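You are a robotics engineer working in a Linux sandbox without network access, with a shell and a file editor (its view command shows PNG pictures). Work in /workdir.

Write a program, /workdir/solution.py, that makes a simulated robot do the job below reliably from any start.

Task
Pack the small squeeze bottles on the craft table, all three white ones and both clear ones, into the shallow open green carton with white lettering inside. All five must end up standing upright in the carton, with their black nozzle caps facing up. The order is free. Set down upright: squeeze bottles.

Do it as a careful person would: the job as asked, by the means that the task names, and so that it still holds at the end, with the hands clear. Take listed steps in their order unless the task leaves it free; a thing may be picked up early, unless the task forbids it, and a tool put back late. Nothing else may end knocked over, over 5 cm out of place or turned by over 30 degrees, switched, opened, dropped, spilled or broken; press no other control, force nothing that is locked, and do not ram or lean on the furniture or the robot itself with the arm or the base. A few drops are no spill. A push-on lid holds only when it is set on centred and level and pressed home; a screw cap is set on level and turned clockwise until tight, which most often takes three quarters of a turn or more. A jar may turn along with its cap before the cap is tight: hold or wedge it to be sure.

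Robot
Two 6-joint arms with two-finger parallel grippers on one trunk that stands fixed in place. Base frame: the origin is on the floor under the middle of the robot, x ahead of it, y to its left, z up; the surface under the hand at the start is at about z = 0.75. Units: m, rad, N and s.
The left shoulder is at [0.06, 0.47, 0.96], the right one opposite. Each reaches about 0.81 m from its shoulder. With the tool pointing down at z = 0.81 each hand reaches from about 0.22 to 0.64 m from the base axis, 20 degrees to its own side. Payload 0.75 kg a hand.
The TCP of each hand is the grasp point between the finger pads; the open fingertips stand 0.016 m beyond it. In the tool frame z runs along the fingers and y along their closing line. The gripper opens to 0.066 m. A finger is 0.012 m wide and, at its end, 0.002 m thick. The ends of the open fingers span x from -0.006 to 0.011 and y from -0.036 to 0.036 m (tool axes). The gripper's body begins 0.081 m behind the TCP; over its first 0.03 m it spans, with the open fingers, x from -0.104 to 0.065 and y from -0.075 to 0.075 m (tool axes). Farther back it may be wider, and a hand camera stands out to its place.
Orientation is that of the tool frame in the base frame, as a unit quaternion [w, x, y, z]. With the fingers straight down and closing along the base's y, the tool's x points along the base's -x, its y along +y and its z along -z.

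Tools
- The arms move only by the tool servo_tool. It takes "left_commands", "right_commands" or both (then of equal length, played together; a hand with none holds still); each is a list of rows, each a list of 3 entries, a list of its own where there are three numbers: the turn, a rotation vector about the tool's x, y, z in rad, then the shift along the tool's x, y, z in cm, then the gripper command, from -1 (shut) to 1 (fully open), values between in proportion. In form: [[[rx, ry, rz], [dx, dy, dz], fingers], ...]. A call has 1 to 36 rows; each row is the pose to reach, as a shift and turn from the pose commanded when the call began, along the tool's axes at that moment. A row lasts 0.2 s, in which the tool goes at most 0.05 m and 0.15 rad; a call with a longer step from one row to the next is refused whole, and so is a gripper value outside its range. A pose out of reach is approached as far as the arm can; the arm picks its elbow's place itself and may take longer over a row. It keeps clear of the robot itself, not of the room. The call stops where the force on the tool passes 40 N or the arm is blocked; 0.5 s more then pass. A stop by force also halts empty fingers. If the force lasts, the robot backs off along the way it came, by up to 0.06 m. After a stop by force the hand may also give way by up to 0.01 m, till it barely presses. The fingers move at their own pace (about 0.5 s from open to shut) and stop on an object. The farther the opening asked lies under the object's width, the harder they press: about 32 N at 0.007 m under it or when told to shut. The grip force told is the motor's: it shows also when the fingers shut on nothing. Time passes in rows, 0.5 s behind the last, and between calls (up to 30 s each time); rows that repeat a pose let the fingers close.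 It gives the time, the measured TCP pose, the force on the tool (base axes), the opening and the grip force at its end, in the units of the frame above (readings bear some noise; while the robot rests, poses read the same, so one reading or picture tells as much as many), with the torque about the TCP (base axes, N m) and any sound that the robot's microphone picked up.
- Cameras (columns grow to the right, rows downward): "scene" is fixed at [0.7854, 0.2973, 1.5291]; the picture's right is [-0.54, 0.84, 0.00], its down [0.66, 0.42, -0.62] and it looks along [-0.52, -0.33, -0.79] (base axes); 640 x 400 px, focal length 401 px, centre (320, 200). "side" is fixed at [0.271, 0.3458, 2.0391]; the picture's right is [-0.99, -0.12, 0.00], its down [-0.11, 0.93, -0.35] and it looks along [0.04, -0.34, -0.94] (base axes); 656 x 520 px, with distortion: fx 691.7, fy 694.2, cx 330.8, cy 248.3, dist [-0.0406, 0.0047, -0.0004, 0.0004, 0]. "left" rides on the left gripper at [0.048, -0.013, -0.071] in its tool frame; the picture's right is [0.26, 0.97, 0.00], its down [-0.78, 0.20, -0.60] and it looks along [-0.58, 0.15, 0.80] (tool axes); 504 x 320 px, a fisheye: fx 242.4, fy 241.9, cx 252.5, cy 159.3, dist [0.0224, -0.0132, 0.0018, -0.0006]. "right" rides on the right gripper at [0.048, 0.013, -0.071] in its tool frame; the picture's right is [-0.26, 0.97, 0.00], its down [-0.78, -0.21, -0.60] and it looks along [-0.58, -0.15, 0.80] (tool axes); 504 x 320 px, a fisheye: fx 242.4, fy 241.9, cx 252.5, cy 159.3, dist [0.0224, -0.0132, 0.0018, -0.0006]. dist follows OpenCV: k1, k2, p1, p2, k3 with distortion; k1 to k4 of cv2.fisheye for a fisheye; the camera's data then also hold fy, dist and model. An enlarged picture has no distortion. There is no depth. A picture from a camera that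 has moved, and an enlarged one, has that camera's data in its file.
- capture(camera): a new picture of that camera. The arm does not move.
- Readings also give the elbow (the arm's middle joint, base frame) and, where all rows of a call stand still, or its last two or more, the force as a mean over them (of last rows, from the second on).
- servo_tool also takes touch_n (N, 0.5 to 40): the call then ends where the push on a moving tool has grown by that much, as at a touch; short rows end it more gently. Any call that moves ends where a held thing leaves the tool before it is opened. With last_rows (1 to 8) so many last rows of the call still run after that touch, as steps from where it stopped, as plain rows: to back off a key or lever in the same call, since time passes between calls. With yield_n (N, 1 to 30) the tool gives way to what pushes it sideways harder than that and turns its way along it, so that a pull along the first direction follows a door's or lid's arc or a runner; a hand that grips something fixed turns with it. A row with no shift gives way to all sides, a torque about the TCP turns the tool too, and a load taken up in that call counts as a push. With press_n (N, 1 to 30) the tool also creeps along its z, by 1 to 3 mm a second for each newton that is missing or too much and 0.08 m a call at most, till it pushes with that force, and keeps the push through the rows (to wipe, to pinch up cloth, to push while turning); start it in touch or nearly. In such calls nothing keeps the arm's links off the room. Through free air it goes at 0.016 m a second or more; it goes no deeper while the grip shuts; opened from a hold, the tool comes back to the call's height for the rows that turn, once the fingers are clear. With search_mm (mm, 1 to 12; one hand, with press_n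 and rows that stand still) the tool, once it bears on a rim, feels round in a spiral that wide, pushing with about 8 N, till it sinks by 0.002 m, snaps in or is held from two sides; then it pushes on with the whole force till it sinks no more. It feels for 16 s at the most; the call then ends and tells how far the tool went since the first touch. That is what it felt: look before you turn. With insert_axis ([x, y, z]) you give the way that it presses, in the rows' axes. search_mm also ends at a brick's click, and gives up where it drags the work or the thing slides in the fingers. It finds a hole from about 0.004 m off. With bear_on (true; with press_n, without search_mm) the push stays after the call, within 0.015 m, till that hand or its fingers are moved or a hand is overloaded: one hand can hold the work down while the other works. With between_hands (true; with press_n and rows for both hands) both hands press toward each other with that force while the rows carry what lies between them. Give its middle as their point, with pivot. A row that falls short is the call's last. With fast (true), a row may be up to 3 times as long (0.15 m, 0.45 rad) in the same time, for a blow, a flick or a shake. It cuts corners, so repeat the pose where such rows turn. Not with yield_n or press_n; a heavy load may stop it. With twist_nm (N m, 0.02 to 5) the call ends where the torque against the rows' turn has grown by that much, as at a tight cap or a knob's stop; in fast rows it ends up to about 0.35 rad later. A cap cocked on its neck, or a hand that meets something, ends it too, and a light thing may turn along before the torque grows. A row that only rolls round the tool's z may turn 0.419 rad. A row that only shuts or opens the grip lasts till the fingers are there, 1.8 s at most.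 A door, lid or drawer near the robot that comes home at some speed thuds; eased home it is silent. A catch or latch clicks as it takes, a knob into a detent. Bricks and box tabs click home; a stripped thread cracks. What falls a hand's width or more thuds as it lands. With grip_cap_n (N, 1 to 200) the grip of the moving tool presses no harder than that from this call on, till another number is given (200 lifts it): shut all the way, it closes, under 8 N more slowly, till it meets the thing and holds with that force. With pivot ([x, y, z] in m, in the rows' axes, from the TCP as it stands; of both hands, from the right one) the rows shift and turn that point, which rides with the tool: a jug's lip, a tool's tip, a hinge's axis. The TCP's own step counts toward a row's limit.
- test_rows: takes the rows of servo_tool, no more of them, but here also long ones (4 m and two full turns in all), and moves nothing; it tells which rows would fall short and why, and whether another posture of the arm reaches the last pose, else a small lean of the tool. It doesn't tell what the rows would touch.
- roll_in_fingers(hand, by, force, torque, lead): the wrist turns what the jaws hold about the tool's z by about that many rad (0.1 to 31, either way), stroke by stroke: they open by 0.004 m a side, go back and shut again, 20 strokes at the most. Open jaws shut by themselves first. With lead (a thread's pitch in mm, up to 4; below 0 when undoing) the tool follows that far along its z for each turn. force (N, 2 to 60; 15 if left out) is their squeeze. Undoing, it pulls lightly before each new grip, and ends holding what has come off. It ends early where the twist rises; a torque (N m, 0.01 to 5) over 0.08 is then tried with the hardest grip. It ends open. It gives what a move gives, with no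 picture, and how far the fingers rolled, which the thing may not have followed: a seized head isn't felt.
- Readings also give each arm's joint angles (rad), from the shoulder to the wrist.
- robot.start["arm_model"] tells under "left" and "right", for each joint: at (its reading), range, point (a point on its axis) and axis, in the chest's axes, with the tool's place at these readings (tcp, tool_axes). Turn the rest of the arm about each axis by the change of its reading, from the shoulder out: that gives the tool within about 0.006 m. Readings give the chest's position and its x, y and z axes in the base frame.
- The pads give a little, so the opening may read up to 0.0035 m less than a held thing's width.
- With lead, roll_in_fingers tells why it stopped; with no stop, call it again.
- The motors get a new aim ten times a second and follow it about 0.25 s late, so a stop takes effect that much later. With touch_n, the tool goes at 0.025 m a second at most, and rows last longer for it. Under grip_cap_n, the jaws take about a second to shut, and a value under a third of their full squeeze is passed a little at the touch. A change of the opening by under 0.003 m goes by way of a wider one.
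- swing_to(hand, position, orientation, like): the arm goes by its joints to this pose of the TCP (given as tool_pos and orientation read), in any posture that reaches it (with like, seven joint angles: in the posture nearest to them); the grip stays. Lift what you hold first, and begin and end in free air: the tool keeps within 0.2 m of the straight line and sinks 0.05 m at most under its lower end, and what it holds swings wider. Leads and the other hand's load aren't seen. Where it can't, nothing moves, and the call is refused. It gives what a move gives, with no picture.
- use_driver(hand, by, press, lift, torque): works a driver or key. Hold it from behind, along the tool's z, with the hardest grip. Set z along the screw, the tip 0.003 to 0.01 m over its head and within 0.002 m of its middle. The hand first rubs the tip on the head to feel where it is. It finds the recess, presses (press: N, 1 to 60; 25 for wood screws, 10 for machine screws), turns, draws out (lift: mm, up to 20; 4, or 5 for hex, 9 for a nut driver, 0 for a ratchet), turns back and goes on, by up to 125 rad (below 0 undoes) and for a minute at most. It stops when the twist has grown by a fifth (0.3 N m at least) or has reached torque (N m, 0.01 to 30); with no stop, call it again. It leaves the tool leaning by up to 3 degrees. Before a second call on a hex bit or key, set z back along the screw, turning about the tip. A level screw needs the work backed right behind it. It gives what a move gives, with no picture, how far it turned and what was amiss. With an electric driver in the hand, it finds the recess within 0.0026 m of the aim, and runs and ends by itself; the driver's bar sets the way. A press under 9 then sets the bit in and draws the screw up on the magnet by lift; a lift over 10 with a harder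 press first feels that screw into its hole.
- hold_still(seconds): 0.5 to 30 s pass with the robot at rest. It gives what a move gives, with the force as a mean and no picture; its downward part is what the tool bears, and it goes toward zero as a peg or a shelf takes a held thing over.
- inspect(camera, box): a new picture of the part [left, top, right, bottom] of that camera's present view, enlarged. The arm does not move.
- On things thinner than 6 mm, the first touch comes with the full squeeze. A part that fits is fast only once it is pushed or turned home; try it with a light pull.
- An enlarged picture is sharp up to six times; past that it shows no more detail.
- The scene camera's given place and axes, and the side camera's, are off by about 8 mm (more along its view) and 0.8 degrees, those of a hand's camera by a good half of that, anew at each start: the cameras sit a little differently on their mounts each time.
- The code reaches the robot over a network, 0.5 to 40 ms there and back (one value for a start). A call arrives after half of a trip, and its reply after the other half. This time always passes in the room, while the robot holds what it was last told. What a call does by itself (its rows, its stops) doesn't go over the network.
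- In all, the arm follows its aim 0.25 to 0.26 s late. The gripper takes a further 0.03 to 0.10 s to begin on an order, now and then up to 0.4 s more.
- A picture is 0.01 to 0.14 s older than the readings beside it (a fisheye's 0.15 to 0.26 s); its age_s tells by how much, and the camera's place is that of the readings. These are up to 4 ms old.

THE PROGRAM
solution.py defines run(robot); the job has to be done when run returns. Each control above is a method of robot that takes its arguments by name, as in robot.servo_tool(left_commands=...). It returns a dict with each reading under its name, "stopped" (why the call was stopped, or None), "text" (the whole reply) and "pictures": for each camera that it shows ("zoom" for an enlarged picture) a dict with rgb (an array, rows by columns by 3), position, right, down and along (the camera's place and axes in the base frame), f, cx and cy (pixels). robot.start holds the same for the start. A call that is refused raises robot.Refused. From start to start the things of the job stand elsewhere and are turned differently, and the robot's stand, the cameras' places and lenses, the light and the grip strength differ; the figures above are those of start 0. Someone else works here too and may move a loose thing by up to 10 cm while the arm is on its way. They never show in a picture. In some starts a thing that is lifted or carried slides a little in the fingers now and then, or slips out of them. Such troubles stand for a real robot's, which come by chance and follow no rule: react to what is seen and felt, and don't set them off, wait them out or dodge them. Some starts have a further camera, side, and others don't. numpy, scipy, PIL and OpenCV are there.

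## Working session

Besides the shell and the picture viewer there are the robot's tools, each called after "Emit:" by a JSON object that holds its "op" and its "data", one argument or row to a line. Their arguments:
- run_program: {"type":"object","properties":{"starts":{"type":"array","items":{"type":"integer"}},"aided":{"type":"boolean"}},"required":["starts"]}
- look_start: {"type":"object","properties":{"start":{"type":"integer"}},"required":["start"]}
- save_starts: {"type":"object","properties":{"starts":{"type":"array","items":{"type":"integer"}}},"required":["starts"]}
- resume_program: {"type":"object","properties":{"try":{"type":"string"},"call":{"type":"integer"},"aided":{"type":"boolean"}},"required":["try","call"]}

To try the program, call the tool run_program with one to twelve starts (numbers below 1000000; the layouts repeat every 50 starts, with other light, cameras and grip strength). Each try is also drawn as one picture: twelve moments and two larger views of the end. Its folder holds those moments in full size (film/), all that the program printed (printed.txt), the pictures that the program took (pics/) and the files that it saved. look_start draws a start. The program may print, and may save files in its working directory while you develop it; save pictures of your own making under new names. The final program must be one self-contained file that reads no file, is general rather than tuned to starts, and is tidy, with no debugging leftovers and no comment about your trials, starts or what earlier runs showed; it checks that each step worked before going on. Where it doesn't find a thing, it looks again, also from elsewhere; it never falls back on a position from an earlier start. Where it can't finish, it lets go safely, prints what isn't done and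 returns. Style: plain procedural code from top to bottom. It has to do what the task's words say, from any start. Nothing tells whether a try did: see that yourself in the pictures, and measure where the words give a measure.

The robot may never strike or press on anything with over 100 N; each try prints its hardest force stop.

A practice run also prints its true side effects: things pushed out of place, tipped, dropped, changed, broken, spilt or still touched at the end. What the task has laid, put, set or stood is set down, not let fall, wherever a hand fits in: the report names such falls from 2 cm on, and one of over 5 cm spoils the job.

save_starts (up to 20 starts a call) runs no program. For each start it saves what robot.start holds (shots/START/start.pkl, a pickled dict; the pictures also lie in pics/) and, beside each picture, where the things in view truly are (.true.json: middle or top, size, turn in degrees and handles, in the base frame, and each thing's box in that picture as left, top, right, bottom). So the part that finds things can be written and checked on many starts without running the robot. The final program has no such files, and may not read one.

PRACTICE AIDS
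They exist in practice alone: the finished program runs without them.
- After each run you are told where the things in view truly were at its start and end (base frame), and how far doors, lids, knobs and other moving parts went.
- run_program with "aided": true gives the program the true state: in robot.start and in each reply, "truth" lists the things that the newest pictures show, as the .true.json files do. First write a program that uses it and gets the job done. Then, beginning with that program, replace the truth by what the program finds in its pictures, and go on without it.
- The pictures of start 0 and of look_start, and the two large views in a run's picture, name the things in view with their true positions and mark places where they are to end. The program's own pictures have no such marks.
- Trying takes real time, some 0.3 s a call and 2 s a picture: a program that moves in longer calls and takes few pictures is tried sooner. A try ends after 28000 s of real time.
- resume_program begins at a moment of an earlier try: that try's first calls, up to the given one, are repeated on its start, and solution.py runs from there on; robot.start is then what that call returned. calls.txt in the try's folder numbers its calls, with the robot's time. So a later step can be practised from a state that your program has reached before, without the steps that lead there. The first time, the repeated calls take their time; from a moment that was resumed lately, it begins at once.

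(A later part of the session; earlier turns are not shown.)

Emit:
{"op": "run_program", "data": {
  "starts": [150,152,153,155,156,157],
  "aided": true
}}

```text
start 150: the program ran to its end; ended at 477 s after 395 calls; force stops 0; side effects: medium tipped; medium was dropped, not set down; white squeeze bottle was let fall 20 cm into its place; picture: runs/010_start150/film.png
truly, at the start (base frame, m): white squeeze bottle middle [0.418, -0.248, 0.794], turned -172.0 degrees; green paint carton middle [0.548, 0.026, 0.768], turned 95.0 degrees; clear squeeze bottle middle [0.414, 0.125, 0.794], turned -29.0 degrees; white squeeze bottle middle [0.277, -0.226, 0.794], turned 92.0 degrees; white squeeze bottle middle [0.31, 0.067, 0.794], turned 116.0 degrees; clear squeeze bottle middle [0.42, -0.159, 0.794], turned 145.0 degrees; nozzle cap middle [0.31, 0.067, 0.85], turned 116.0 degrees; nozzle cap middle [0.277, -0.226, 0.85], turned 92.0 degrees; nozzle cap middle [0.418, -0.248, 0.85], turned -172.0 degrees; nozzle cap middle [0.42, -0.159, 0.85], turned 145.0 degrees; nozzle cap middle [0.414, 0.125, 0.85], turned -29.0 degrees; dial middle [0.5, -0.47, 0.798], turned to 0.0 degrees (shut 0.0, open 355.0); spare palette middle [0.555, -0.315, 0.756], turned 180.0 degrees; kitchen timer middle [0.5, -0.47, 0.767], turned -90.0 degrees; bottle cap middle [0.673, -0.464, 0.945], turned 170.0 degrees
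truly, at the end (base frame, m): white squeeze bottle middle [0.528, -0.042, 0.818], turned -1.0 degrees; green paint carton middle [0.548, 0.026, 0.768], turned 95.0 degrees; clear squeeze bottle middle [0.512, 0.089, 0.818], turned -11.0 degrees; white squeeze bottle middle [0.247, -0.288, 0.767], turned 151.0 degrees; white squeeze bottle middle [0.574, 0.097, 0.818], turned 94.0 degrees; clear squeeze bottle middle [0.591, -0.041, 0.818], turned 173.0 degrees; stoneware jar middle [0.505, -0.62, 0.802], turned 180.0 degrees; nozzle cap middle [0.217, -0.336, 0.766], turned 151.0 degrees
truly, parts that move: dial turns from 0 (shut) to 355 (open) degrees: 0 at the start, 0 to 0 on the way, 0 at the end; dryer switch slides from 0 (shut) to 12 (open) mm: -0 at the start, -0 to -0 on the way, -0 at the end
Not done: 4 of 5 bottles stand in the carton; 0 stand outside it, 1 lie on their side and 0 were not seen.

start 152: the program ran to its end; ended at 686 s after 497 calls; force stops 0; side effects: medium was dropped, not set down; white squeeze bottle was let fall 14 cm into its place; picture: runs/010_start152/film.png
truly, at the start (base frame, m): white squeeze bottle middle [0.382, -0.232, 0.794], turned -59.0 degrees; green paint carton middle [0.467, -0.065, 0.768], turned -17.0 degrees; clear squeeze bottle middle [0.538, 0.223, 0.794], turned 118.0 degrees; white squeeze bottle middle [0.263, -0.127, 0.794], turned 14.0 degrees; white squeeze bottle middle [0.295, 0.32, 0.794], turned -78.0 degrees; clear squeeze bottle middle [0.296, -0.064, 0.794], turned 22.0 degrees; nozzle cap middle [0.296, -0.064, 0.85], turned 22.0 degrees; nozzle cap middle [0.263, -0.127, 0.85], turned 14.0 degrees; nozzle cap middle [0.382, -0.232, 0.85], turned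 -59.0 degrees; nozzle cap middle [0.295, 0.32, 0.85], turned -78.0 degrees; nozzle cap middle [0.538, 0.223, 0.85], turned 118.0 degrees; spare palette middle [0.505, -0.265, 0.756], turned 180.0 degrees; work card middle [0.48, 0.32, 0.75], turned -90.0 degrees; dial middle [0.45, -0.42, 0.798], turned to 0.0 degrees (shut 0.0, open 355.0); kitchen timer middle [0.45, -0.42, 0.767], turned -90.0 degrees; rubber stamp middle [0.59, 0.3, 0.786], turned -90.0 degrees
truly, at the end (base frame, m): white squeeze bottle middle [0.416, -0.078, 0.818], turned -51.0 degrees; green paint carton middle [0.467, -0.065, 0.768], turned -17.0 degrees; clear squeeze bottle middle [0.411, -0.024, 0.818], turned 100.0 degrees; white squeeze bottle middle [0.484, -0.057, 0.818], turned -39.0 degrees; white squeeze bottle middle [0.426, 0.111, 0.794], turned -77.0 degrees; clear squeeze bottle middle [0.525, -0.114, 0.818], turned 14.0 degrees; stoneware jar middle [0.455, -0.57, 0.802], turned 180.0 degrees; hair dryer plug middle [0.475, 0.55, 0.802], turned 0.0 degrees; used round brush middle [0.209, -1.051, 0.841], turned -180.0 degrees
truly, parts that move: dial turns from 0 (shut) to 355 (open) degrees: 0 at the start, 0 to 0 on the way, 0 at the end; dryer switch slides from 0 (shut) to 12 (open) mm: -0 at the start, -0 to -0 on the way, -0 at the end; dryer fan turns from 0 (shut) to 360 (open) degrees: -0.1 at the start, -0.1 to -0.1 on the way, -0.1 at the end
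Not done: 4 of 5 bottles stand in the carton; 1 stand outside it, 0 lie on their side and 0 were not seen.

start 153: the program ran to its end; ended at 453 s after 312 calls; force stops 0; side effects: dropper was dropped, not set down; medium was dropped, not set down; picture: runs/010_start153/film.png
truly, at the start (base frame, m): white squeeze bottle middle [0.314, -0.059, 0.794], turned -83.0 degrees; green paint carton middle [0.49, -0.033, 0.768], turned 179.0 degrees; clear squeeze bottle middle [0.481, 0.219, 0.794], turned -179.0 degrees; white squeeze bottle middle [0.312, -0.284, 0.794], turned 129.0 degrees; white squeeze bottle middle [0.304, 0.168, 0.794], turned -176.0 degrees; clear squeeze bottle middle [0.238, -0.14, 0.794], turned 118.0 degrees; nozzle cap middle [0.312, -0.284, 0.85], turned 129.0 degrees; nozzle cap middle [0.304, 0.168, 0.85], turned -176.0 degrees; nozzle cap middle [0.238, -0.14, 0.85], turned 118.0 degrees; nozzle cap middle [0.314, -0.059, 0.85], turned -83.0 degrees; spare palette middle [0.505, -0.265, 0.756], turned 180.0 degrees; nozzle cap middle [0.481, 0.219, 0.85], turned -179.0 degrees; bottle cap middle [0.623, -0.414, 0.945], turned 170.0 degrees; dial middle [0.45, -0.42, 0.798], turned to 0.0 degrees (shut 0.0, open 355.0); kitchen timer middle [0.45, -0.42, 0.767], turned -90.0 degrees; green soda bottle middle [0.623, -0.414, 0.849], turned 170.0 degrees
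truly, at the end (base frame, m): white squeeze bottle middle [0.493, -0.065, 0.818], turned -83.0 degrees; green paint carton middle [0.491, -0.033, 0.768], turned 179.0 degrees; clear squeeze bottle middle [0.517, -0.004, 0.818], turned -147.0 degrees; white squeeze bottle middle [0.562, -0.066, 0.818], turned 15.0 degrees; white squeeze bottle middle [0.424, -0.001, 0.818], turned -146.0 degrees; clear squeeze bottle middle [0.425, -0.062, 0.818], turned 137.0 degrees; stoneware jar middle [0.455, -0.57, 0.802], turned -180.0 degrees; hair dryer plug middle [0.475, 0.55, 0.802], turned 0.0 degrees; used round brush middle [0.21, -1.051, 0.841], turned -180.0 degrees
truly, parts that move: dial turns from 0 (shut) to 355 (open) degrees: 0 at the start, 0 to 0 on the way, 0 at the end; dryer switch slides from 0 (shut) to 12 (open) mm: -0 at the start, -0 to -0 on the way, -0 at the end
All 5 bottles stand upright in the carton.

start 155: the program ran to its end; ended at 451 s after 300 calls; force stops 1, the hardest at 40 N; side effects: medium was dropped, not set down; picture: runs/010_start155/film.png
truly, at the start (base frame, m): white squeeze bottle middle [0.352, -0.152, 0.794], turned 127.0 degrees; green paint carton middle [0.521, 0.03, 0.768], turned 166.0 degrees; clear squeeze bottle middle [0.357, 0.232, 0.794], turned -145.0 degrees; white squeeze bottle middle [0.397, -0.212, 0.794], turned -17.0 degrees; white squeeze bottle middle [0.325, 0.339, 0.794], turned 58.0 degrees; clear squeeze bottle middle [0.318, 0.105, 0.794], turned 100.0 degrees; nozzle cap middle [0.352, -0.152, 0.85], turned 127.0 degrees; nozzle cap middle [0.397, -0.212, 0.85], turned -17.0 degrees; nozzle cap middle [0.318, 0.105, 0.85], turned 100.0 degrees; nozzle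 cap middle [0.357, 0.232, 0.85], turned -145.0 degrees; nozzle cap middle [0.325, 0.339, 0.85], turned 58.0 degrees; spare palette middle [0.555, -0.215, 0.756], turned 180.0 degrees; dial middle [0.5, -0.37, 0.798], turned to 0.0 degrees (shut 0.0, open 355.0); kitchen timer middle [0.5, -0.37, 0.767], turned -90.0 degrees; bottle cap middle [0.673, -0.364, 0.945], turned 170.0 degrees; work card middle [0.53, 0.37, 0.75], turned -90.0 degrees
truly, at the end (base frame, m): white squeeze bottle middle [0.533, 0.003, 0.818], turned -168.0 degrees; green paint carton middle [0.523, 0.032, 0.768], turned 166.0 degrees; clear squeeze bottle middle [0.529, 0.06, 0.818], turned 153.0 degrees; white squeeze bottle middle [0.45, 0.021, 0.818], turned 39.0 degrees; white squeeze bottle middle [0.472, 0.074, 0.818], turned 41.0 degrees; clear squeeze bottle middle [0.596, 0.044, 0.818], turned 32.0 degrees; used round brush middle [0.259, -1.001, 0.841], turned -180.0 degrees; used filbert brush middle [0.262, -1.019, 0.836], turned 180.0 degrees; hair dryer plug middle [0.525, 0.6, 0.802], turned 0.0 degrees
truly, parts that move: dial turns from 0 (shut) to 355 (open) degrees: 0 at the start, 0 to 0 on the way, 0 at the end; dryer switch slides from 0 (shut) to 12 (open) mm: -0 at the start, -0 to -0 on the way, -0 at the end; dryer fan turns from 0 (shut) to 360 (open) degrees: -0.1 at the start, -0.1 to -0.1 on the way, -0.1 at the end
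All 5 bottles stand upright in the carton.

start 156: the program ran to its end; ended at 508 s after 427 calls; force stops 0; side effects: dropper tipped; medium tipped; dropper/cap is still touched; dropper was dropped, not set down; medium was dropped, not set down; clear squeeze bottle was let fall 17 cm into its place; picture: runs/010_start156/film.png
truly, at the start (base frame, m): white squeeze bottle middle [0.382, -0.237, 0.794], turned -180.0 degrees; green paint carton middle [0.45, 0.041, 0.768], turned -132.0 degrees; clear squeeze bottle middle [0.39, 0.337, 0.794], turned 134.0 degrees; white squeeze bottle middle [0.327, -0.131, 0.794], turned 3.0 degrees; white squeeze bottle middle [0.276, 0.295, 0.794], turned -150.0 degrees; clear squeeze bottle middle [0.243, -0.04, 0.794], turned 65.0 degrees; nozzle cap middle [0.243, -0.04, 0.85], turned 65.0 degrees; nozzle cap middle [0.327, -0.131, 0.85], turned 3.0 degrees; nozzle cap middle [0.382, -0.237, 0.85], turned -180.0 degrees; nozzle cap middle [0.276, 0.295, 0.85], turned -150.0 degrees; nozzle cap middle [0.39, 0.337, 0.85], turned 134.0 degrees; work card middle [0.48, 0.32, 0.75], turned -90.0 degrees; spare palette middle [0.505, -0.265, 0.756], turned 180.0 degrees; rubber stamp middle [0.59, 0.3, 0.786], turned -90.0 degrees; blue ink pad middle [0.632, 0.195, 0.756], turned -90.0 degrees; hair dryer cord middle [0.554, 0.44, 0.769]
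truly, at the end (base frame, m): white squeeze bottle middle [0.446, -0.172, 0.767], turned 119.0 degrees; green paint carton middle [0.45, 0.041, 0.768], turned -132.0 degrees; clear squeeze bottle middle [0.474, 0.112, 0.818], turned 139.0 degrees; white squeeze bottle middle [0.475, 0.018, 0.818], turned 49.0 degrees; white squeeze bottle middle [0.406, 0.023, 0.818], turned 150.0 degrees; clear squeeze bottle middle [0.232, -0.041, 0.789], turned 86.0 degrees; stoneware jar middle [0.455, -0.57, 0.802], turned 180.0 degrees; hair dryer plug middle [0.475, 0.55, 0.802], turned 0.0 degrees; used round brush middle [0.209, -1.051, 0.841], turned -180.0 degrees
truly, parts that move: dial turns from 0 (shut) to 355 (open) degrees: 0 at the start, 0 to 0 on the way, 0 at the end; dryer switch slides from 0 (shut) to 12 (open) mm: -0 at the start, -0 to -0 on the way, -0 at the end; dryer fan turns from 0 (shut) to 360 (open) degrees: -0.1 at the start, -0.1 to -0.1 on the way, -0.1 at the end
Not done: 3 of 5 bottles stand in the carton; 0 stand outside it, 2 lie on their side and 0 were not seen.

start 157: the program ran to its end; ended at 517 s after 374 calls; force stops 0; side effects: medium was dropped, not set down; dropper was dropped, not set down; picture: runs/010_start157/film.png
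truly, at the start (base frame, m): white squeeze bottle middle [0.529, -0.119, 0.794], turned -46.0 degrees; green paint carton middle [0.434, 0.075, 0.768], turned -11.0 degrees; clear squeeze bottle middle [0.307, 0.212, 0.794], turned 10.0 degrees; white squeeze bottle middle [0.314, -0.219, 0.794], turned -164.0 degrees; white squeeze bottle middle [0.277, 0.321, 0.794], turned 159.0 degrees; clear squeeze bottle middle [0.29, -0.111, 0.794], turned -168.0 degrees; nozzle cap middle [0.307, 0.212, 0.85], turned 10.0 degrees; small painted cloth middle [0.535, -0.812, 0.751], its own corners [[0.675, -0.755, 0.75], [0.429, -0.703, 0.751], [0.395, -0.869, 0.75], [0.64, -0.921, 0.75]], 100% lying open; nozzle cap middle [0.277, 0.321, 0.85], turned 159.0 degrees; stoneware jar middle [0.455, -0.57, 0.802], turned 180.0 degrees; mug lid middle [0.583, -0.576, 0.88], turned 180.0 degrees; blue brush middle [0.499, -0.945, 0.753], turned 7.0 degrees; white travel mug middle [0.583, -0.576, 0.813], turned 180.0 degrees; bottle cap middle [0.673, -0.623, 0.959], turned 168.0 degrees; broad brown brush middle [0.5, -0.984, 0.756], turned 0.0 degrees; spare water cup middle [0.675, -0.715, 0.787], turned -160.0 degrees
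truly, at the end (base frame, m): white squeeze bottle middle [0.498, 0.03, 0.818], turned -50.0 degrees; green paint carton middle [0.435, 0.075, 0.768], turned -11.0 degrees; clear squeeze bottle middle [0.445, 0.104, 0.818], turned 43.0 degrees; white squeeze bottle middle [0.384, 0.05, 0.818], turned 164.0 degrees; white squeeze bottle middle [0.378, 0.114, 0.818], turned 177.0 degrees; clear squeeze bottle middle [0.511, 0.09, 0.818], turned -117.0 degrees; stoneware jar middle [0.455, -0.57, 0.802], turned 180.0 degrees; hair dryer plug middle [0.475, 0.55, 0.802], turned 0.0 degrees; used round brush middle [0.209, -1.051, 0.841], turned -180.0 degrees
truly, parts that move: dial turns from 0 (shut) to 355 (open) degrees: 0 at the start, 0 to 0 on the way, 0 at the end
All 5 bottles stand upright in the carton.
```

```bash
cd /workdir; ls runs | tail -7; for s in 150 152 153 155 156 157; do echo == $s; grep -E "RECOVER|FAILED|DISTURBED|STOPPED|UNREACH|Traceback|aside| plan |bottle .*\] \[|PRINT" runs/010_start$s/dbg.txt | sed -E "s/'bottle'.*'take'/'take'/; s/array//g" | cut -c1-200 | awk 'NR<=34'; done
```

```text
009_start119
010_start150
010_start152
010_start153
010_start155
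010_start156
010_start157
== 150
  44.3 #22 plan 12.05 right [ 0.2815 -0.2151  0.8077  1.897   0.      0.7854] [ 0.5917 -0.003   0.8318  0.9816  0.      0.7854]
  71.6 #41 RECOVER induced drop 0.03655 [ 0.2781 -0.2226  0.9946  1.8635 -0.0004  0.7854]
  75.8 #43 PUT FAILED
  84.6 #46 bottle scene [ 0.2754 -0.2398  0.7678] [-0.5058 -0.8625 -0.014 ] 0.7664 0.7664
  84.6 #47 plan 8.299 left [ 0.3155  0.0777  0.8083 -0.2119  0.      0.6283] [ 0.5812  0.1083  0.8322 -0.6068  0.      0.6283]
 136.9 #87 bottle scene [ 0.2758 -0.2405  0.7676] [-0.5121 -0.8588 -0.0134] 0.7709 0.7709
 136.9 #88 plan 6.301 left [ 0.4191  0.1353  0.8085 -0.7504  0.      0.3491] [ 0.5163  0.1019  0.8325 -0.4184  0.      0.3491]
 186.8 #126 bottle scene [ 0.2756 -0.2401  0.7678] [-0.5109 -0.8595 -0.0149] 0.7655 0.7655
 186.8 #127 plan 5.345 right [ 0.4247 -0.2362  0.8078  1.6128  0.      0.7854] [0.5215 0.0362 0.8318 1.0925 0.     0.7854]
 216.4 #146 RECOVER induced drop 0.08606 [ 0.4187 -0.2266  0.9941  1.568  -0.0002  0.786 ]
 220.6 #148 PUT FAILED
 228.8 #151 bottle scene [ 0.2758 -0.2403  0.7674] [-0.5102 -0.86   -0.009 ] 0.7714 0.7714
 228.8 #151 bottle scene [ 0.3877 -0.2316  0.7676] [-0.475  -0.8798 -0.0156] 0.7643 0.7643
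 228.8 #152 aside 8.479 {'hand': 'right', 'take': ([ 0.3615, -0.284 ,  0.7735,  1.0799,  0.26  ,  0.8015]), 'goal': (([0.38, 0.  , 0.75]), ([0., 0., 1.])), 'put': ([ 0.378 ,  0.0007,  0.8035,  2.8055,
 228.8 #153 UNREACHABLE right hand would fall short: row 17, 18, 19, 20, 21, 22, 23, 24 (row 17: joint 6 at its end (1 is at the shoulder); short by 0.035 m and 2.042 rad; another posture of the arm r
 228.8 #154 aside 8.841 {'hand': 'right', 'take': ([ 0.3615, -0.284 ,  0.7735,  1.0799,  0.26  ,  0.8015]), 'goal': (([ 0.38, -0.06,  0.75]), ([0., 0., 1.])), 'put': ([ 0.378 , -0.0592,  0.8035,  2.74
 228.8 #155 UNREACHABLE right hand would fall short: row 17, 18, 19, 20, 21, 22, 23, 24 (row 17: joint 6 at its end (1 is at the shoulder); short by 0.028 m and 2.059 rad; another posture of the arm r
 228.8 #156 aside 8.901 {'hand': 'right', 'take': ([ 0.3615, -0.284 ,  0.7735,  1.0799,  0.26  ,  0.8015]), 'goal': (([ 0.33, -0.12,  0.75]), ([0., 0., 1.])), 'put': ([ 0.3287, -0.1183,  0.8035,  2.22
 228.8 #157 UNREACHABLE right hand would fall short: row 18, 19, 20, 21, 22, 23, 24 (row 18: joint 6 at its end (1 is at the shoulder); short by 0.022 m and 2.182 rad; another posture of the arm reach
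 228.8 #158 aside 8.92 {'hand': 'right', 'take': ([ 0.3587, -0.2854,  0.7707, -2.0659,  0.0017, -0.6264]), 'goal': (([0.38, 0.  , 0.75]), ([0., 0., 1.])), 'put': ([ 0.3817, -0.0001,  0.807 , -0.0743, 
 293.3 #202 bottle scene [ 0.2755 -0.2404  0.7679] [-0.5117 -0.8589 -0.0203] 0.7666 0.7666
 293.3 #203 plan 5.973 right [ 0.4274 -0.1489  0.8077 -0.0642  0.      0.7854] [ 0.5949 -0.0269  0.8318  0.4307  0.      0.7854]
 344.3 #242 bottle scene [ 0.2758 -0.2402  0.7678] [-0.5105 -0.8598 -0.0143] 0.7685 0.7685
 344.3 #243 plan 1.743 right [ 0.3845 -0.0074  0.8082  1.4804  0.      0.6283] [ 0.5297 -0.0332  0.8322  0.4882  0.      0.6283]
 398.6 #283 bottle scene [ 0.2754 -0.2399  0.7677] [-0.5064 -0.8622 -0.0127] 0.7659 0.7659
 398.6 #284 aside 15.29 {'hand': 'right', 'take': ([ 0.2466, -0.2915,  0.7718, -2.0985, -0.2611, -0.4495]), 'goal': (([0.33, 0.  , 0.75]), ([0., 0., 1.])), 'put': ([0.3294, 0.0011, 0.8061, 2.0965, 0. 
 398.6 #285 UNREACHABLE right hand would fall short: row 12, 18, 19, 20, 21, 22, 23, 24 (row 12: the arm would meet the robot's body; short by 0.048 m and 0.0 rad; another posture of the arm reaches t
 398.6 #286 UNREACHABLE right hand would fall short: row 12 (row 12: the arm would meet the robot's body; short by 0.048 m and 0.0 rad; another posture of the arm reaches the last pose)
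 398.6 #286 aside 4.714 {'hand': 'right', 'take': ([ 0.2535, -0.2772,  0.7731,  1.0397, -0.0007, -0.2491]), 'goal': (([ 0.3669, -0.0862,  0.768 ]), ([-0.7374, -0.6755,  0.    ])), 'put': ([ 0.335 , -0
 415.0 #296 PICK FAILED
 424.6 #301 bottle scene [ 0.2756 -0.2402  0.7676] [-0.5109 -0.8596 -0.0121] 0.7676 0.7676
 424.6 #302 aside 15.51 {'hand': 'right', 'take': ([ 0.2465, -0.2917,  0.7718, -2.1038, -0.2611, -0.4489]), 'goal': (([0.33, 0.  , 0.75]), ([0., 0., 1.])), 'put': ([0.3294, 0.0011, 0.8061, 2.0965, 0. 
 424.6 #303 UNREACHABLE right hand would fall short: row 12, 18, 19, 20, 21, 22, 23, 24 (row 12: the arm would meet the robot's body; short by 0.052 m and 0.0 rad; another posture of the arm reaches t
 424.6 #304 UNREACHABLE right hand would fall short: row 12 (row 12: the arm would meet the robot's body; short by 0.052 m and 0.0 rad; another posture of the arm reaches the last pose)
== 152
  45.5 #22 plan 6.394 right [ 0.2674 -0.1277  0.8085  1.8065  0.      0.4887] [ 0.5303 -0.0506  0.8325  0.7281  0.      0.4887]
  75.1 #42 RECOVER induced drop 0.8584 [ 0.4906 -0.0563  0.9864  0.8807 -0.0083  0.4984]
  80.0 #44 PUT FAILED
  86.3 #47 plan 47.64 right [ 0.3022 -0.0646  0.8086  1.5527  0.      0.3491] [ 0.5309 -0.1197  0.8325  1.4213 -0.      0.3491]
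 142.2 #86 plan 46.19 right [ 0.39   -0.2364  0.8083  0.6157  0.      0.1745] [ 0.4229 -0.0858  0.8324  0.8136  0.      0.1745]
 194.9 #125 plan 46.15 left [ 0.5494  0.2169  0.8086 -0.9985  0.      0.4887] [ 0.4202 -0.0202  0.8325 -1.1978  0.      0.4887]
 223.1 #145 RECOVER induced drop 0.09049 [ 0.5326  0.1989  0.9941 -1.0165 -0.0008  0.4888]
 227.8 #147 PUT FAILED
 234.2 #150 bottle scene [0.5113 0.2284 0.7663] [-0.714   0.7001  0.0101] 0.8952 0.8952
 234.2 #151 aside 8.807 {'hand': 'left', 'take': ([ 0.4726,  0.269 ,  0.7741, -0.7728, -0.2604,  0.6005]), 'goal': (([0.33, 0.06, 0.75]), ([0., 0., 1.])), 'put': ([ 0.3311,  0.0613,  0.8021,  0.8442, 
 296.8 #192 plan 47.19 left [ 0.3393  0.0495  0.8083 -0.2025  0.      0.6283] [ 0.4191 -0.0201  0.8322 -1.721  -0.      0.6283]
 351.7 #234 aside 0.554 {'hand': 'left', 'take': ([ 0.306 ,  0.3186,  0.808 , -0.5518,  0.    , -0.    ]), 'goal': (([0.33, 0.06, 0.75]), ([0., 0., 1.])), 'put': ([ 0.3309,  0.0572,  0.808 , -1.2502, 
 408.6 #276 aside 1.162 {'hand': 'left', 'take': ([ 0.3347,  0.0471,  0.8079, -1.2548,  0.    , -0.    ]), 'goal': (([0.43, 0.12, 0.75]), ([0., 0., 1.])), 'put': ([ 0.4322,  0.1179,  0.808 , -0.7576, 
 461.9 #320 aside 0.5768 {'hand': 'left', 'take': ([ 0.4362,  0.1054,  0.808 , -0.7698,  0.    , -0.    ]), 'goal': (([0.33, 0.06, 0.75]), ([0., 0., 1.])), 'put': ([ 0.3309,  0.0572,  0.808 , -1.2502,
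 515.5 #364 aside 1.175 {'hand': 'left', 'take': ([ 0.3353,  0.0473,  0.808 , -1.2538,  0.    , -0.    ]), 'goal': (([0.43, 0.12, 0.75]), ([0., 0., 1.])), 'put': ([ 0.4322,  0.1179,  0.808 , -0.7576, 
 573.6 #410 aside 0.5658 {'hand': 'left', 'take': ([ 0.4362,  0.1066,  0.808 , -0.7681,  0.    , -0.    ]), 'goal': (([0.33, 0.06, 0.75]), ([0., 0., 1.])), 'put': ([ 0.3309,  0.0572,  0.808 , -1.2502,
 628.2 #455 aside 1.153 {'hand': 'left', 'take': ([ 0.3346,  0.0474,  0.8079, -1.2548,  0.    , -0.    ]), 'goal': (([0.43, 0.12, 0.75]), ([0., 0., 1.])), 'put': ([ 0.4322,  0.1179,  0.808 , -0.7576, 
 681.9 #498 PRINT Not done: 4 of 5 bottles stand in the carton; 1 stand outside it, 0 lie on their side and 0 were not seen.
== 153
  43.5 #23 plan 6.678 right [ 0.2524 -0.1504  0.808   2.3316  0.      0.6283] [ 0.572  -0.0786  0.8322  0.9135  0.      0.6283]
  43.5 #24 UNREACHABLE right hand would fall short: row 6, 7, 8, 9, 10, 11, 12, 13, 14, 15, 16 (row 6: joint 6 at its end (1 is at the shoulder); short by 0.026 m and 1.484 rad; another posture of the
  43.5 #25 UNREACHABLE right hand would fall short: row 6, 7, 8, 9, 10, 11, 12, 13, 14, 15 (row 6: joint 6 at its end (1 is at the shoulder); short by 0.026 m and 1.484 rad; another posture of the arm
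  43.5 #25 plan 6.679 right [ 0.3278 -0.2923  0.8081  1.6266  0.      0.6283] [ 0.572  -0.0786  0.8322  0.9135  0.      0.6283]
  71.3 #44 RECOVER induced drop 0.6197 [ 0.4649 -0.1469  0.9888  1.1846 -0.0064  0.6321]
  75.6 #46 PUT FAILED
  82.7 #49 bottle scene [ 0.4253 -0.1746  0.7672] [-0.311  -0.95   -0.0281] 0.7968 0.7968
  82.7 #51 aside 7.984 {'hand': 'right', 'take': ([ 0.4071, -0.2303,  0.7727,  1.2544, -0.0025,  0.8135]), 'goal': (([ 0.33, -0.18,  0.75]), ([0., 0., 1.])), 'put': ([ 0.3319, -0.181 ,  0.8035, -0.487
 142.7 #91 plan 6.834 right [ 0.3354 -0.1761  0.8082  1.8599  0.      0.6283] [ 0.5728 -0.0795  0.8322  0.39    0.      0.6283]
 199.5 #131 plan 4.365 left [ 0.4908  0.2027  0.8078 -1.3373 -0.      0.6283] [ 0.5278 -0.0152  0.8322 -0.8037  0.      0.6283]
 228.9 #150 RECOVER induced drop 0.6888 [ 0.5093  0.0638  0.9881 -0.9698 -0.0042  0.633 ]
 232.4 #152 PUT FAILED
 239.0 #156 plan 5.24 right [ 0.3313 -0.0703  0.8084  0.4537  0.      0.3491] [ 0.5041 -0.0778  0.8325  0.4629 -0.      0.3491]
 290.1 #196 plan 4.575 right [ 0.2571 -0.1515  0.8082  0.2368 -0.      0.1745] [ 0.4353 -0.076   0.8324  0.5493  0.      0.1745]
 340.7 #235 plan 4.292 left [ 0.5157  0.0583  0.8076 -1.5177  0.      0.7854] [ 0.527  -0.0151  0.8318 -1.3264 -0.      0.7854]
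 400.7 #274 plan 1.14 left [ 0.3181  0.1498  0.8085 -1.6729  0.      0.3491] [ 0.4357 -0.0139  0.8325 -1.1713 -0.      0.3491]
 453.4 #313 PRINT All 5 bottles stand upright in the carton.
== 155
  44.2 #22 plan 9.466 left [0.2982 0.3627 0.808  0.6168 0.     0.7854] [ 0.5793  0.0548  0.8318 -0.9355  0.      0.7854]
  70.3 #42 RECOVER induced drop 0.1941 [ 0.3757  0.2888  0.9931  0.3155 -0.0045  0.7855]
  74.7 #44 PUT FAILED
  80.3 #47 plan 10.14 right [ 0.3744 -0.2048  0.8076  1.7434  0.      0.7854] [ 0.5643 -0.0065  0.8318  0.4822  0.      0.7854]
  96.8 #54 PICK FAILED
 106.9 #58 plan 10.26 right [ 0.3292 -0.1469  0.8076 -0.4279  0.      0.7854] [ 0.5644 -0.0065  0.8318  0.4822  0.      0.7854]
 142.9 #83 STOPPED stopped in row 5 (right hand): the force on the tool passed its limit at 40 N (the readings are from after the stop); the commanded pose is now the measured one
 142.9 #83 PUT FAILED
 151.4 #88 plan 13.06 right [0. 0. 0. 0. 0. 0.] [0.5193 0.0049 0.8318 0.8021 0.     0.7854]
 190.3 #114 plan 12.42 left [ 0.3426  0.3082  0.8062 -1.8251  0.      1.1345] [ 0.58    0.0575  0.8301 -1.4547  0.      1.1345]
 223.3 #134 RECOVER induced drop 0.3349 [ 0.447   0.206   0.9917 -1.701   0.0061  1.138 ]
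 227.9 #136 PUT FAILED
 237.2 #139 plan 14.61 left [0.2926 0.1199 0.8078 0.3197 0.     0.7854] [ 0.5812  0.0571  0.8318 -0.9309  0.      0.7854]
 291.8 #178 plan 4.596 left [0.3329 0.2499 0.8085 0.1015 0.     0.4887] [ 0.5144  0.073   0.8325 -0.9788  0.      0.4887]
 345.1 #219 plan 2.505 left [ 0.4187  0.227   0.8085 -0.5954  0.      0.1745] [ 0.4483  0.0893  0.8324 -0.7756  0.      0.1745]
 397.7 #259 plan 2.113 right [ 0.3769 -0.2073  0.8081 -0.0892 -0.      0.6283] [0.4321 0.0291 0.8322 0.9301 0.     0.6283]
 450.6 #301 PRINT All 5 bottles stand upright in the carton.
== 156
  45.7 #23 plan 5.157 left [ 0.2286 -0.034   0.8082 -2.2911  0.      0.4887] [ 0.5098  0.0815  0.8325 -0.7125  0.      0.4887]
  45.7 #24 UNREACHABLE left hand would fall short: row 6, 7, 8, 9, 10, 11, 12, 13, 14, 15, 16 (row 6: joint 6 at its end (1 is at the shoulder); short by 0.053 m and 1.798 rad; another posture of the 
  45.7 #25 UNREACHABLE left hand would fall short: row 6, 7, 8, 9, 10, 11, 12, 13, 14, 15 (row 6: joint 6 at its end (1 is at the shoulder); short by 0.053 m and 1.798 rad; another posture of the arm 
  45.7 #25 plan 5.162 left [ 0.2292 -0.0344  0.8082 -2.0293  0.      0.4887] [ 0.5098  0.0815  0.8325 -0.7125  0.      0.4887]
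  74.0 #44 RECOVER induced drop 0.1335 [ 0.2768 -0.0295  0.9937 -1.8536  0.0006  0.4878]
  78.5 #46 PUT FAILED
  86.7 #50 bottle scene [0.7248 0.6511 0.7689] [-0.9799  0.1987 -0.0175] 0.5615 0.4012
  86.7 #51 bottle scene [0.0843 0.004  0.7679] [0.997  0.0769 0.0026] 0.5309 0.4702
  86.7 #52 bottle scene [0.293  0.0134 0.7691] [ 0.1616 -0.9868 -0.0124] 0.4821 0.4044
  86.7 #53 bottle scene [0.6901 0.5372 0.7687] [-0.723   0.6906 -0.0181] 0.4622 0.4086
  86.7 #54 bottle side [ 0.2663 -0.0157  0.7677] [-0.9406 -0.3392  0.0148] 0.7409 0.7409
  86.7 #55 plan 4.238 left [ 0.3732  0.3539  0.8083 -1.1342  0.      0.3491] [ 0.4596  0.1241  0.8325 -0.7135  0.      0.3491]
 119.0 #74 STOPPED stopped in row 12 (left hand): the held thing left the tool; the commanded pose is now the measured one
 119.0 #74 PICK FAILED
 127.0 #80 bottle scene [0.7239 0.6494 0.7695] [-0.9791  0.2025 -0.0209] 0.5701 0.38
 127.0 #81 bottle scene [0.0844 0.0051 0.7679] [0.9977 0.0683 0.0017] 0.5209 0.3975
 127.0 #82 bottle scene [0.6917 0.5317 0.7688] [-0.7619  0.6475 -0.0134] 0.4619 0.3647
 127.0 #83 bottle scene [ 0.1475 -0.0903  0.7679] [0.2257 0.9742 0.0003] 0.4383 0.3177
 127.0 #84 bottle side [ 0.2663 -0.0161  0.7675] [-0.9409 -0.3386  0.0118] 0.7273 0.7273
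 127.0 #85 plan 4.331 right [ 0.3192 -0.1233  0.8078  0.1478 -0.      0.6283] [0.4644 0.0325 0.8322 0.8934 0.     0.6283]
 183.6 #125 bottle scene [0.7242 0.65   0.7695] [-0.9822  0.1871 -0.0174] 0.5623 0.3765
 183.6 #126 bottle scene [0.0853 0.0026 0.7681] [ 0.9963  0.0863 -0.0001] 0.5174 0.4768
 183.6 #127 bottle scene [0.6905 0.5368 0.7683] [-0.7289  0.6846 -0.0103] 0.4586 0.408
 183.6 #128 bottle side [ 0.2666 -0.0162  0.7678] [-0.9423 -0.3347  0.0088] 0.7447 0.7447
 183.6 #129 plan 2.303 left [ 0.3567  0.3436  0.8082 -0.4026  0.      0.1745] [ 0.4597  0.1241  0.8324 -0.7134  0.      0.1745]
 237.7 #170 bottle scene [0.7244 0.6518 0.7689] [-0.9816  0.1904 -0.0167] 0.5636 0.378
 237.7 #171 bottle scene [0.0849 0.0029 0.7678] [0.9968 0.0804 0.005 ] 0.5481 0.4062
 237.7 #172 bottle scene [0.4809 0.3394 0.7688] [-0.2361 -0.9716 -0.0135] 0.4631 0.3793
 237.7 #173 bottle scene [0.6909 0.535  0.7687] [-0.7384  0.6742 -0.0157] 0.4457 0.4084
 237.7 #174 bottle scene [0.7298 0.4784 0.7685] [-0.5384  0.8426 -0.0132] 0.4351 0.3438
 237.7 #175 bottle side [ 0.266  -0.0162  0.7677] [-0.9395 -0.3425  0.0091] 0.7365 0.7365
 237.7 #176 plan 1.483 right [ 0.3772 -0.2319  0.8081 -0.1359  0.      0.3491] [ 0.4201 -0.0198  0.8325  0.8965  0.      0.3491]
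 268.5 #195 RECOVER induced drop 0.1871 [ 0.3948 -0.2004  0.9931  0.0573  0.0021  0.3495]
 273.2 #197 PUT FAILED
== 157
  11.7 #9 bottle scene [0.6909 0.4777 0.7685] [ 0.9581 -0.2864 -0.0001] 0.4688 0.3506
  11.7 #10 bottle scene [0.4657 0.1502 0.768 ] [ 0.7614 -0.6483 -0.0023] 0.4222 0.3593
  46.9 #27 plan 4.606 left [ 0.2841 -0.1374  0.8082 -1.2169  0.      0.4887] [ 0.5004  0.0546  0.8325 -0.7558  0.      0.4887]
  77.5 #47 RECOVER induced drop 0.1954 [ 0.3333 -0.0772  0.993  -1.1268  0.0013  0.4875]
  81.8 #49 PUT FAILED
  88.7 #55 bottle scene [ 0.2847 -0.0893  0.7682] [ 0.0725 -0.9974 -0.0041] 0.4952 0.3602
  88.7 #56 bottle scene [0.6904 0.476  0.7689] [ 0.9581 -0.2862 -0.0067] 0.4693 0.3413
  88.7 #57 bottle scene [0.4691 0.1534 0.7683] [ 0.7261 -0.6876 -0.0062] 0.4255 0.3596
  88.7 #58 plan 4.369 left [ 0.3221 -0.1009  0.8084 -1.1401  0.      0.3491] [ 0.501   0.0561  0.8325 -0.232   0.      0.3491]
 153.8 #100 bottle scene [0.5373 0.1785 0.7681] [-0.1061 -0.9943 -0.0028] 0.5344 0.4954
 153.8 #101 bottle scene [ 0.2781 -0.09    0.7686] [ 0.1471 -0.9891 -0.011 ] 0.5105 0.3826
 153.8 #102 bottle scene [0.6908 0.4764 0.7689] [ 0.9546 -0.2979 -0.0047] 0.4701 0.347
 153.8 #103 plan 3.652 left [ 0.3032  0.1635  0.8083 -1.1593  0.      0.1745] [ 0.4336  0.0691  0.8324 -0.5599  0.      0.1745]
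 217.7 #147 bottle scene [0.5394 0.1404 0.7917] [-0.1275 -0.9918  0.0046] 0.5222 0.5171
 217.7 #148 bottle scene [ 0.2746 -0.0908  0.7681] [ 0.1903 -0.9817 -0.0034] 0.4927 0.416
 217.7 #149 bottle scene [0.6903 0.4769 0.7685] [ 0.9615 -0.2747 -0.    ] 0.4711 0.3693
 217.7 #150 bottle scene [0.4006 0.283  0.7683] [ 0.3239 -0.9461 -0.003 ] 0.438 0.2218
 217.7 #151 plan 3.466 right [ 0.5211 -0.1524  0.8083  1.1244  0.      0.6283] [0.4419 0.0052 0.8322 1.1543 0.     0.6283]
 252.9 #171 RECOVER induced drop 0.3434 [ 0.5073 -0.0589  0.9916  1.1347 -0.0044  0.6221]
 257.9 #173 PUT FAILED
 264.9 #179 bottle scene [ 0.2779 -0.0895  0.7686] [ 0.1496 -0.9887 -0.0107] 0.5231 0.3907
 264.9 #180 bottle scene [0.4488 0.1267 0.7688] [ 0.9296 -0.3684 -0.0108] 0.5074 0.3851
 264.9 #181 bottle scene [0.6894 0.4758 0.769 ] [ 0.9675 -0.2527 -0.0047] 0.4778 0.3768
 264.9 #182 bottle scene [0.2214 0.4594 0.7687] [ 0.3771 -0.9261 -0.0145] 0.4444 0.2874
 264.9 #183 bottle scene [0.4011 0.2819 0.7682] [ 0.3336 -0.9427 -0.0052] 0.4245 0.2191
 264.9 #184 plan 4.605 right [ 0.494  -0.1012  0.8083  1.2258  0.      0.6283] [ 0.4868 -0.0066  0.8322  1.0872  0.      0.6283]
 328.8 #231 bottle scene [0.5394 0.1399 0.7911] [-0.1507 -0.9885  0.0076] 0.566 0.4253
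 328.8 #232 bottle scene [ 0.2762 -0.0906  0.7685] [ 0.1693 -0.9855 -0.0081] 0.4972 0.4087
 328.8 #233 bottle scene [0.6897 0.4755 0.7686] [ 0.9657 -0.2598 -0.0014] 0.4741 0.3381
 328.8 #234 bottle scene [0.2228 0.4591 0.7698] [ 0.376  -0.9261 -0.031 ] 0.4694 0.3114
 328.8 #235 bottle scene [0.5046 0.1666 0.792 ] [-0.236  -0.9717  0.    ] 0.4449 0.2851
 328.8 #236 plan 1.736 left [ 0.2727  0.2687  0.8082 -1.5354 -0.      0.1745] [ 0.3666  0.0856  0.8324 -0.6368  0.      0.1745]
 362.4 #255 STOPPED stopped in row 10 (left hand): the held thing left the tool; the commanded pose is now the measured one
 362.4 #255 PICK FAILED
```

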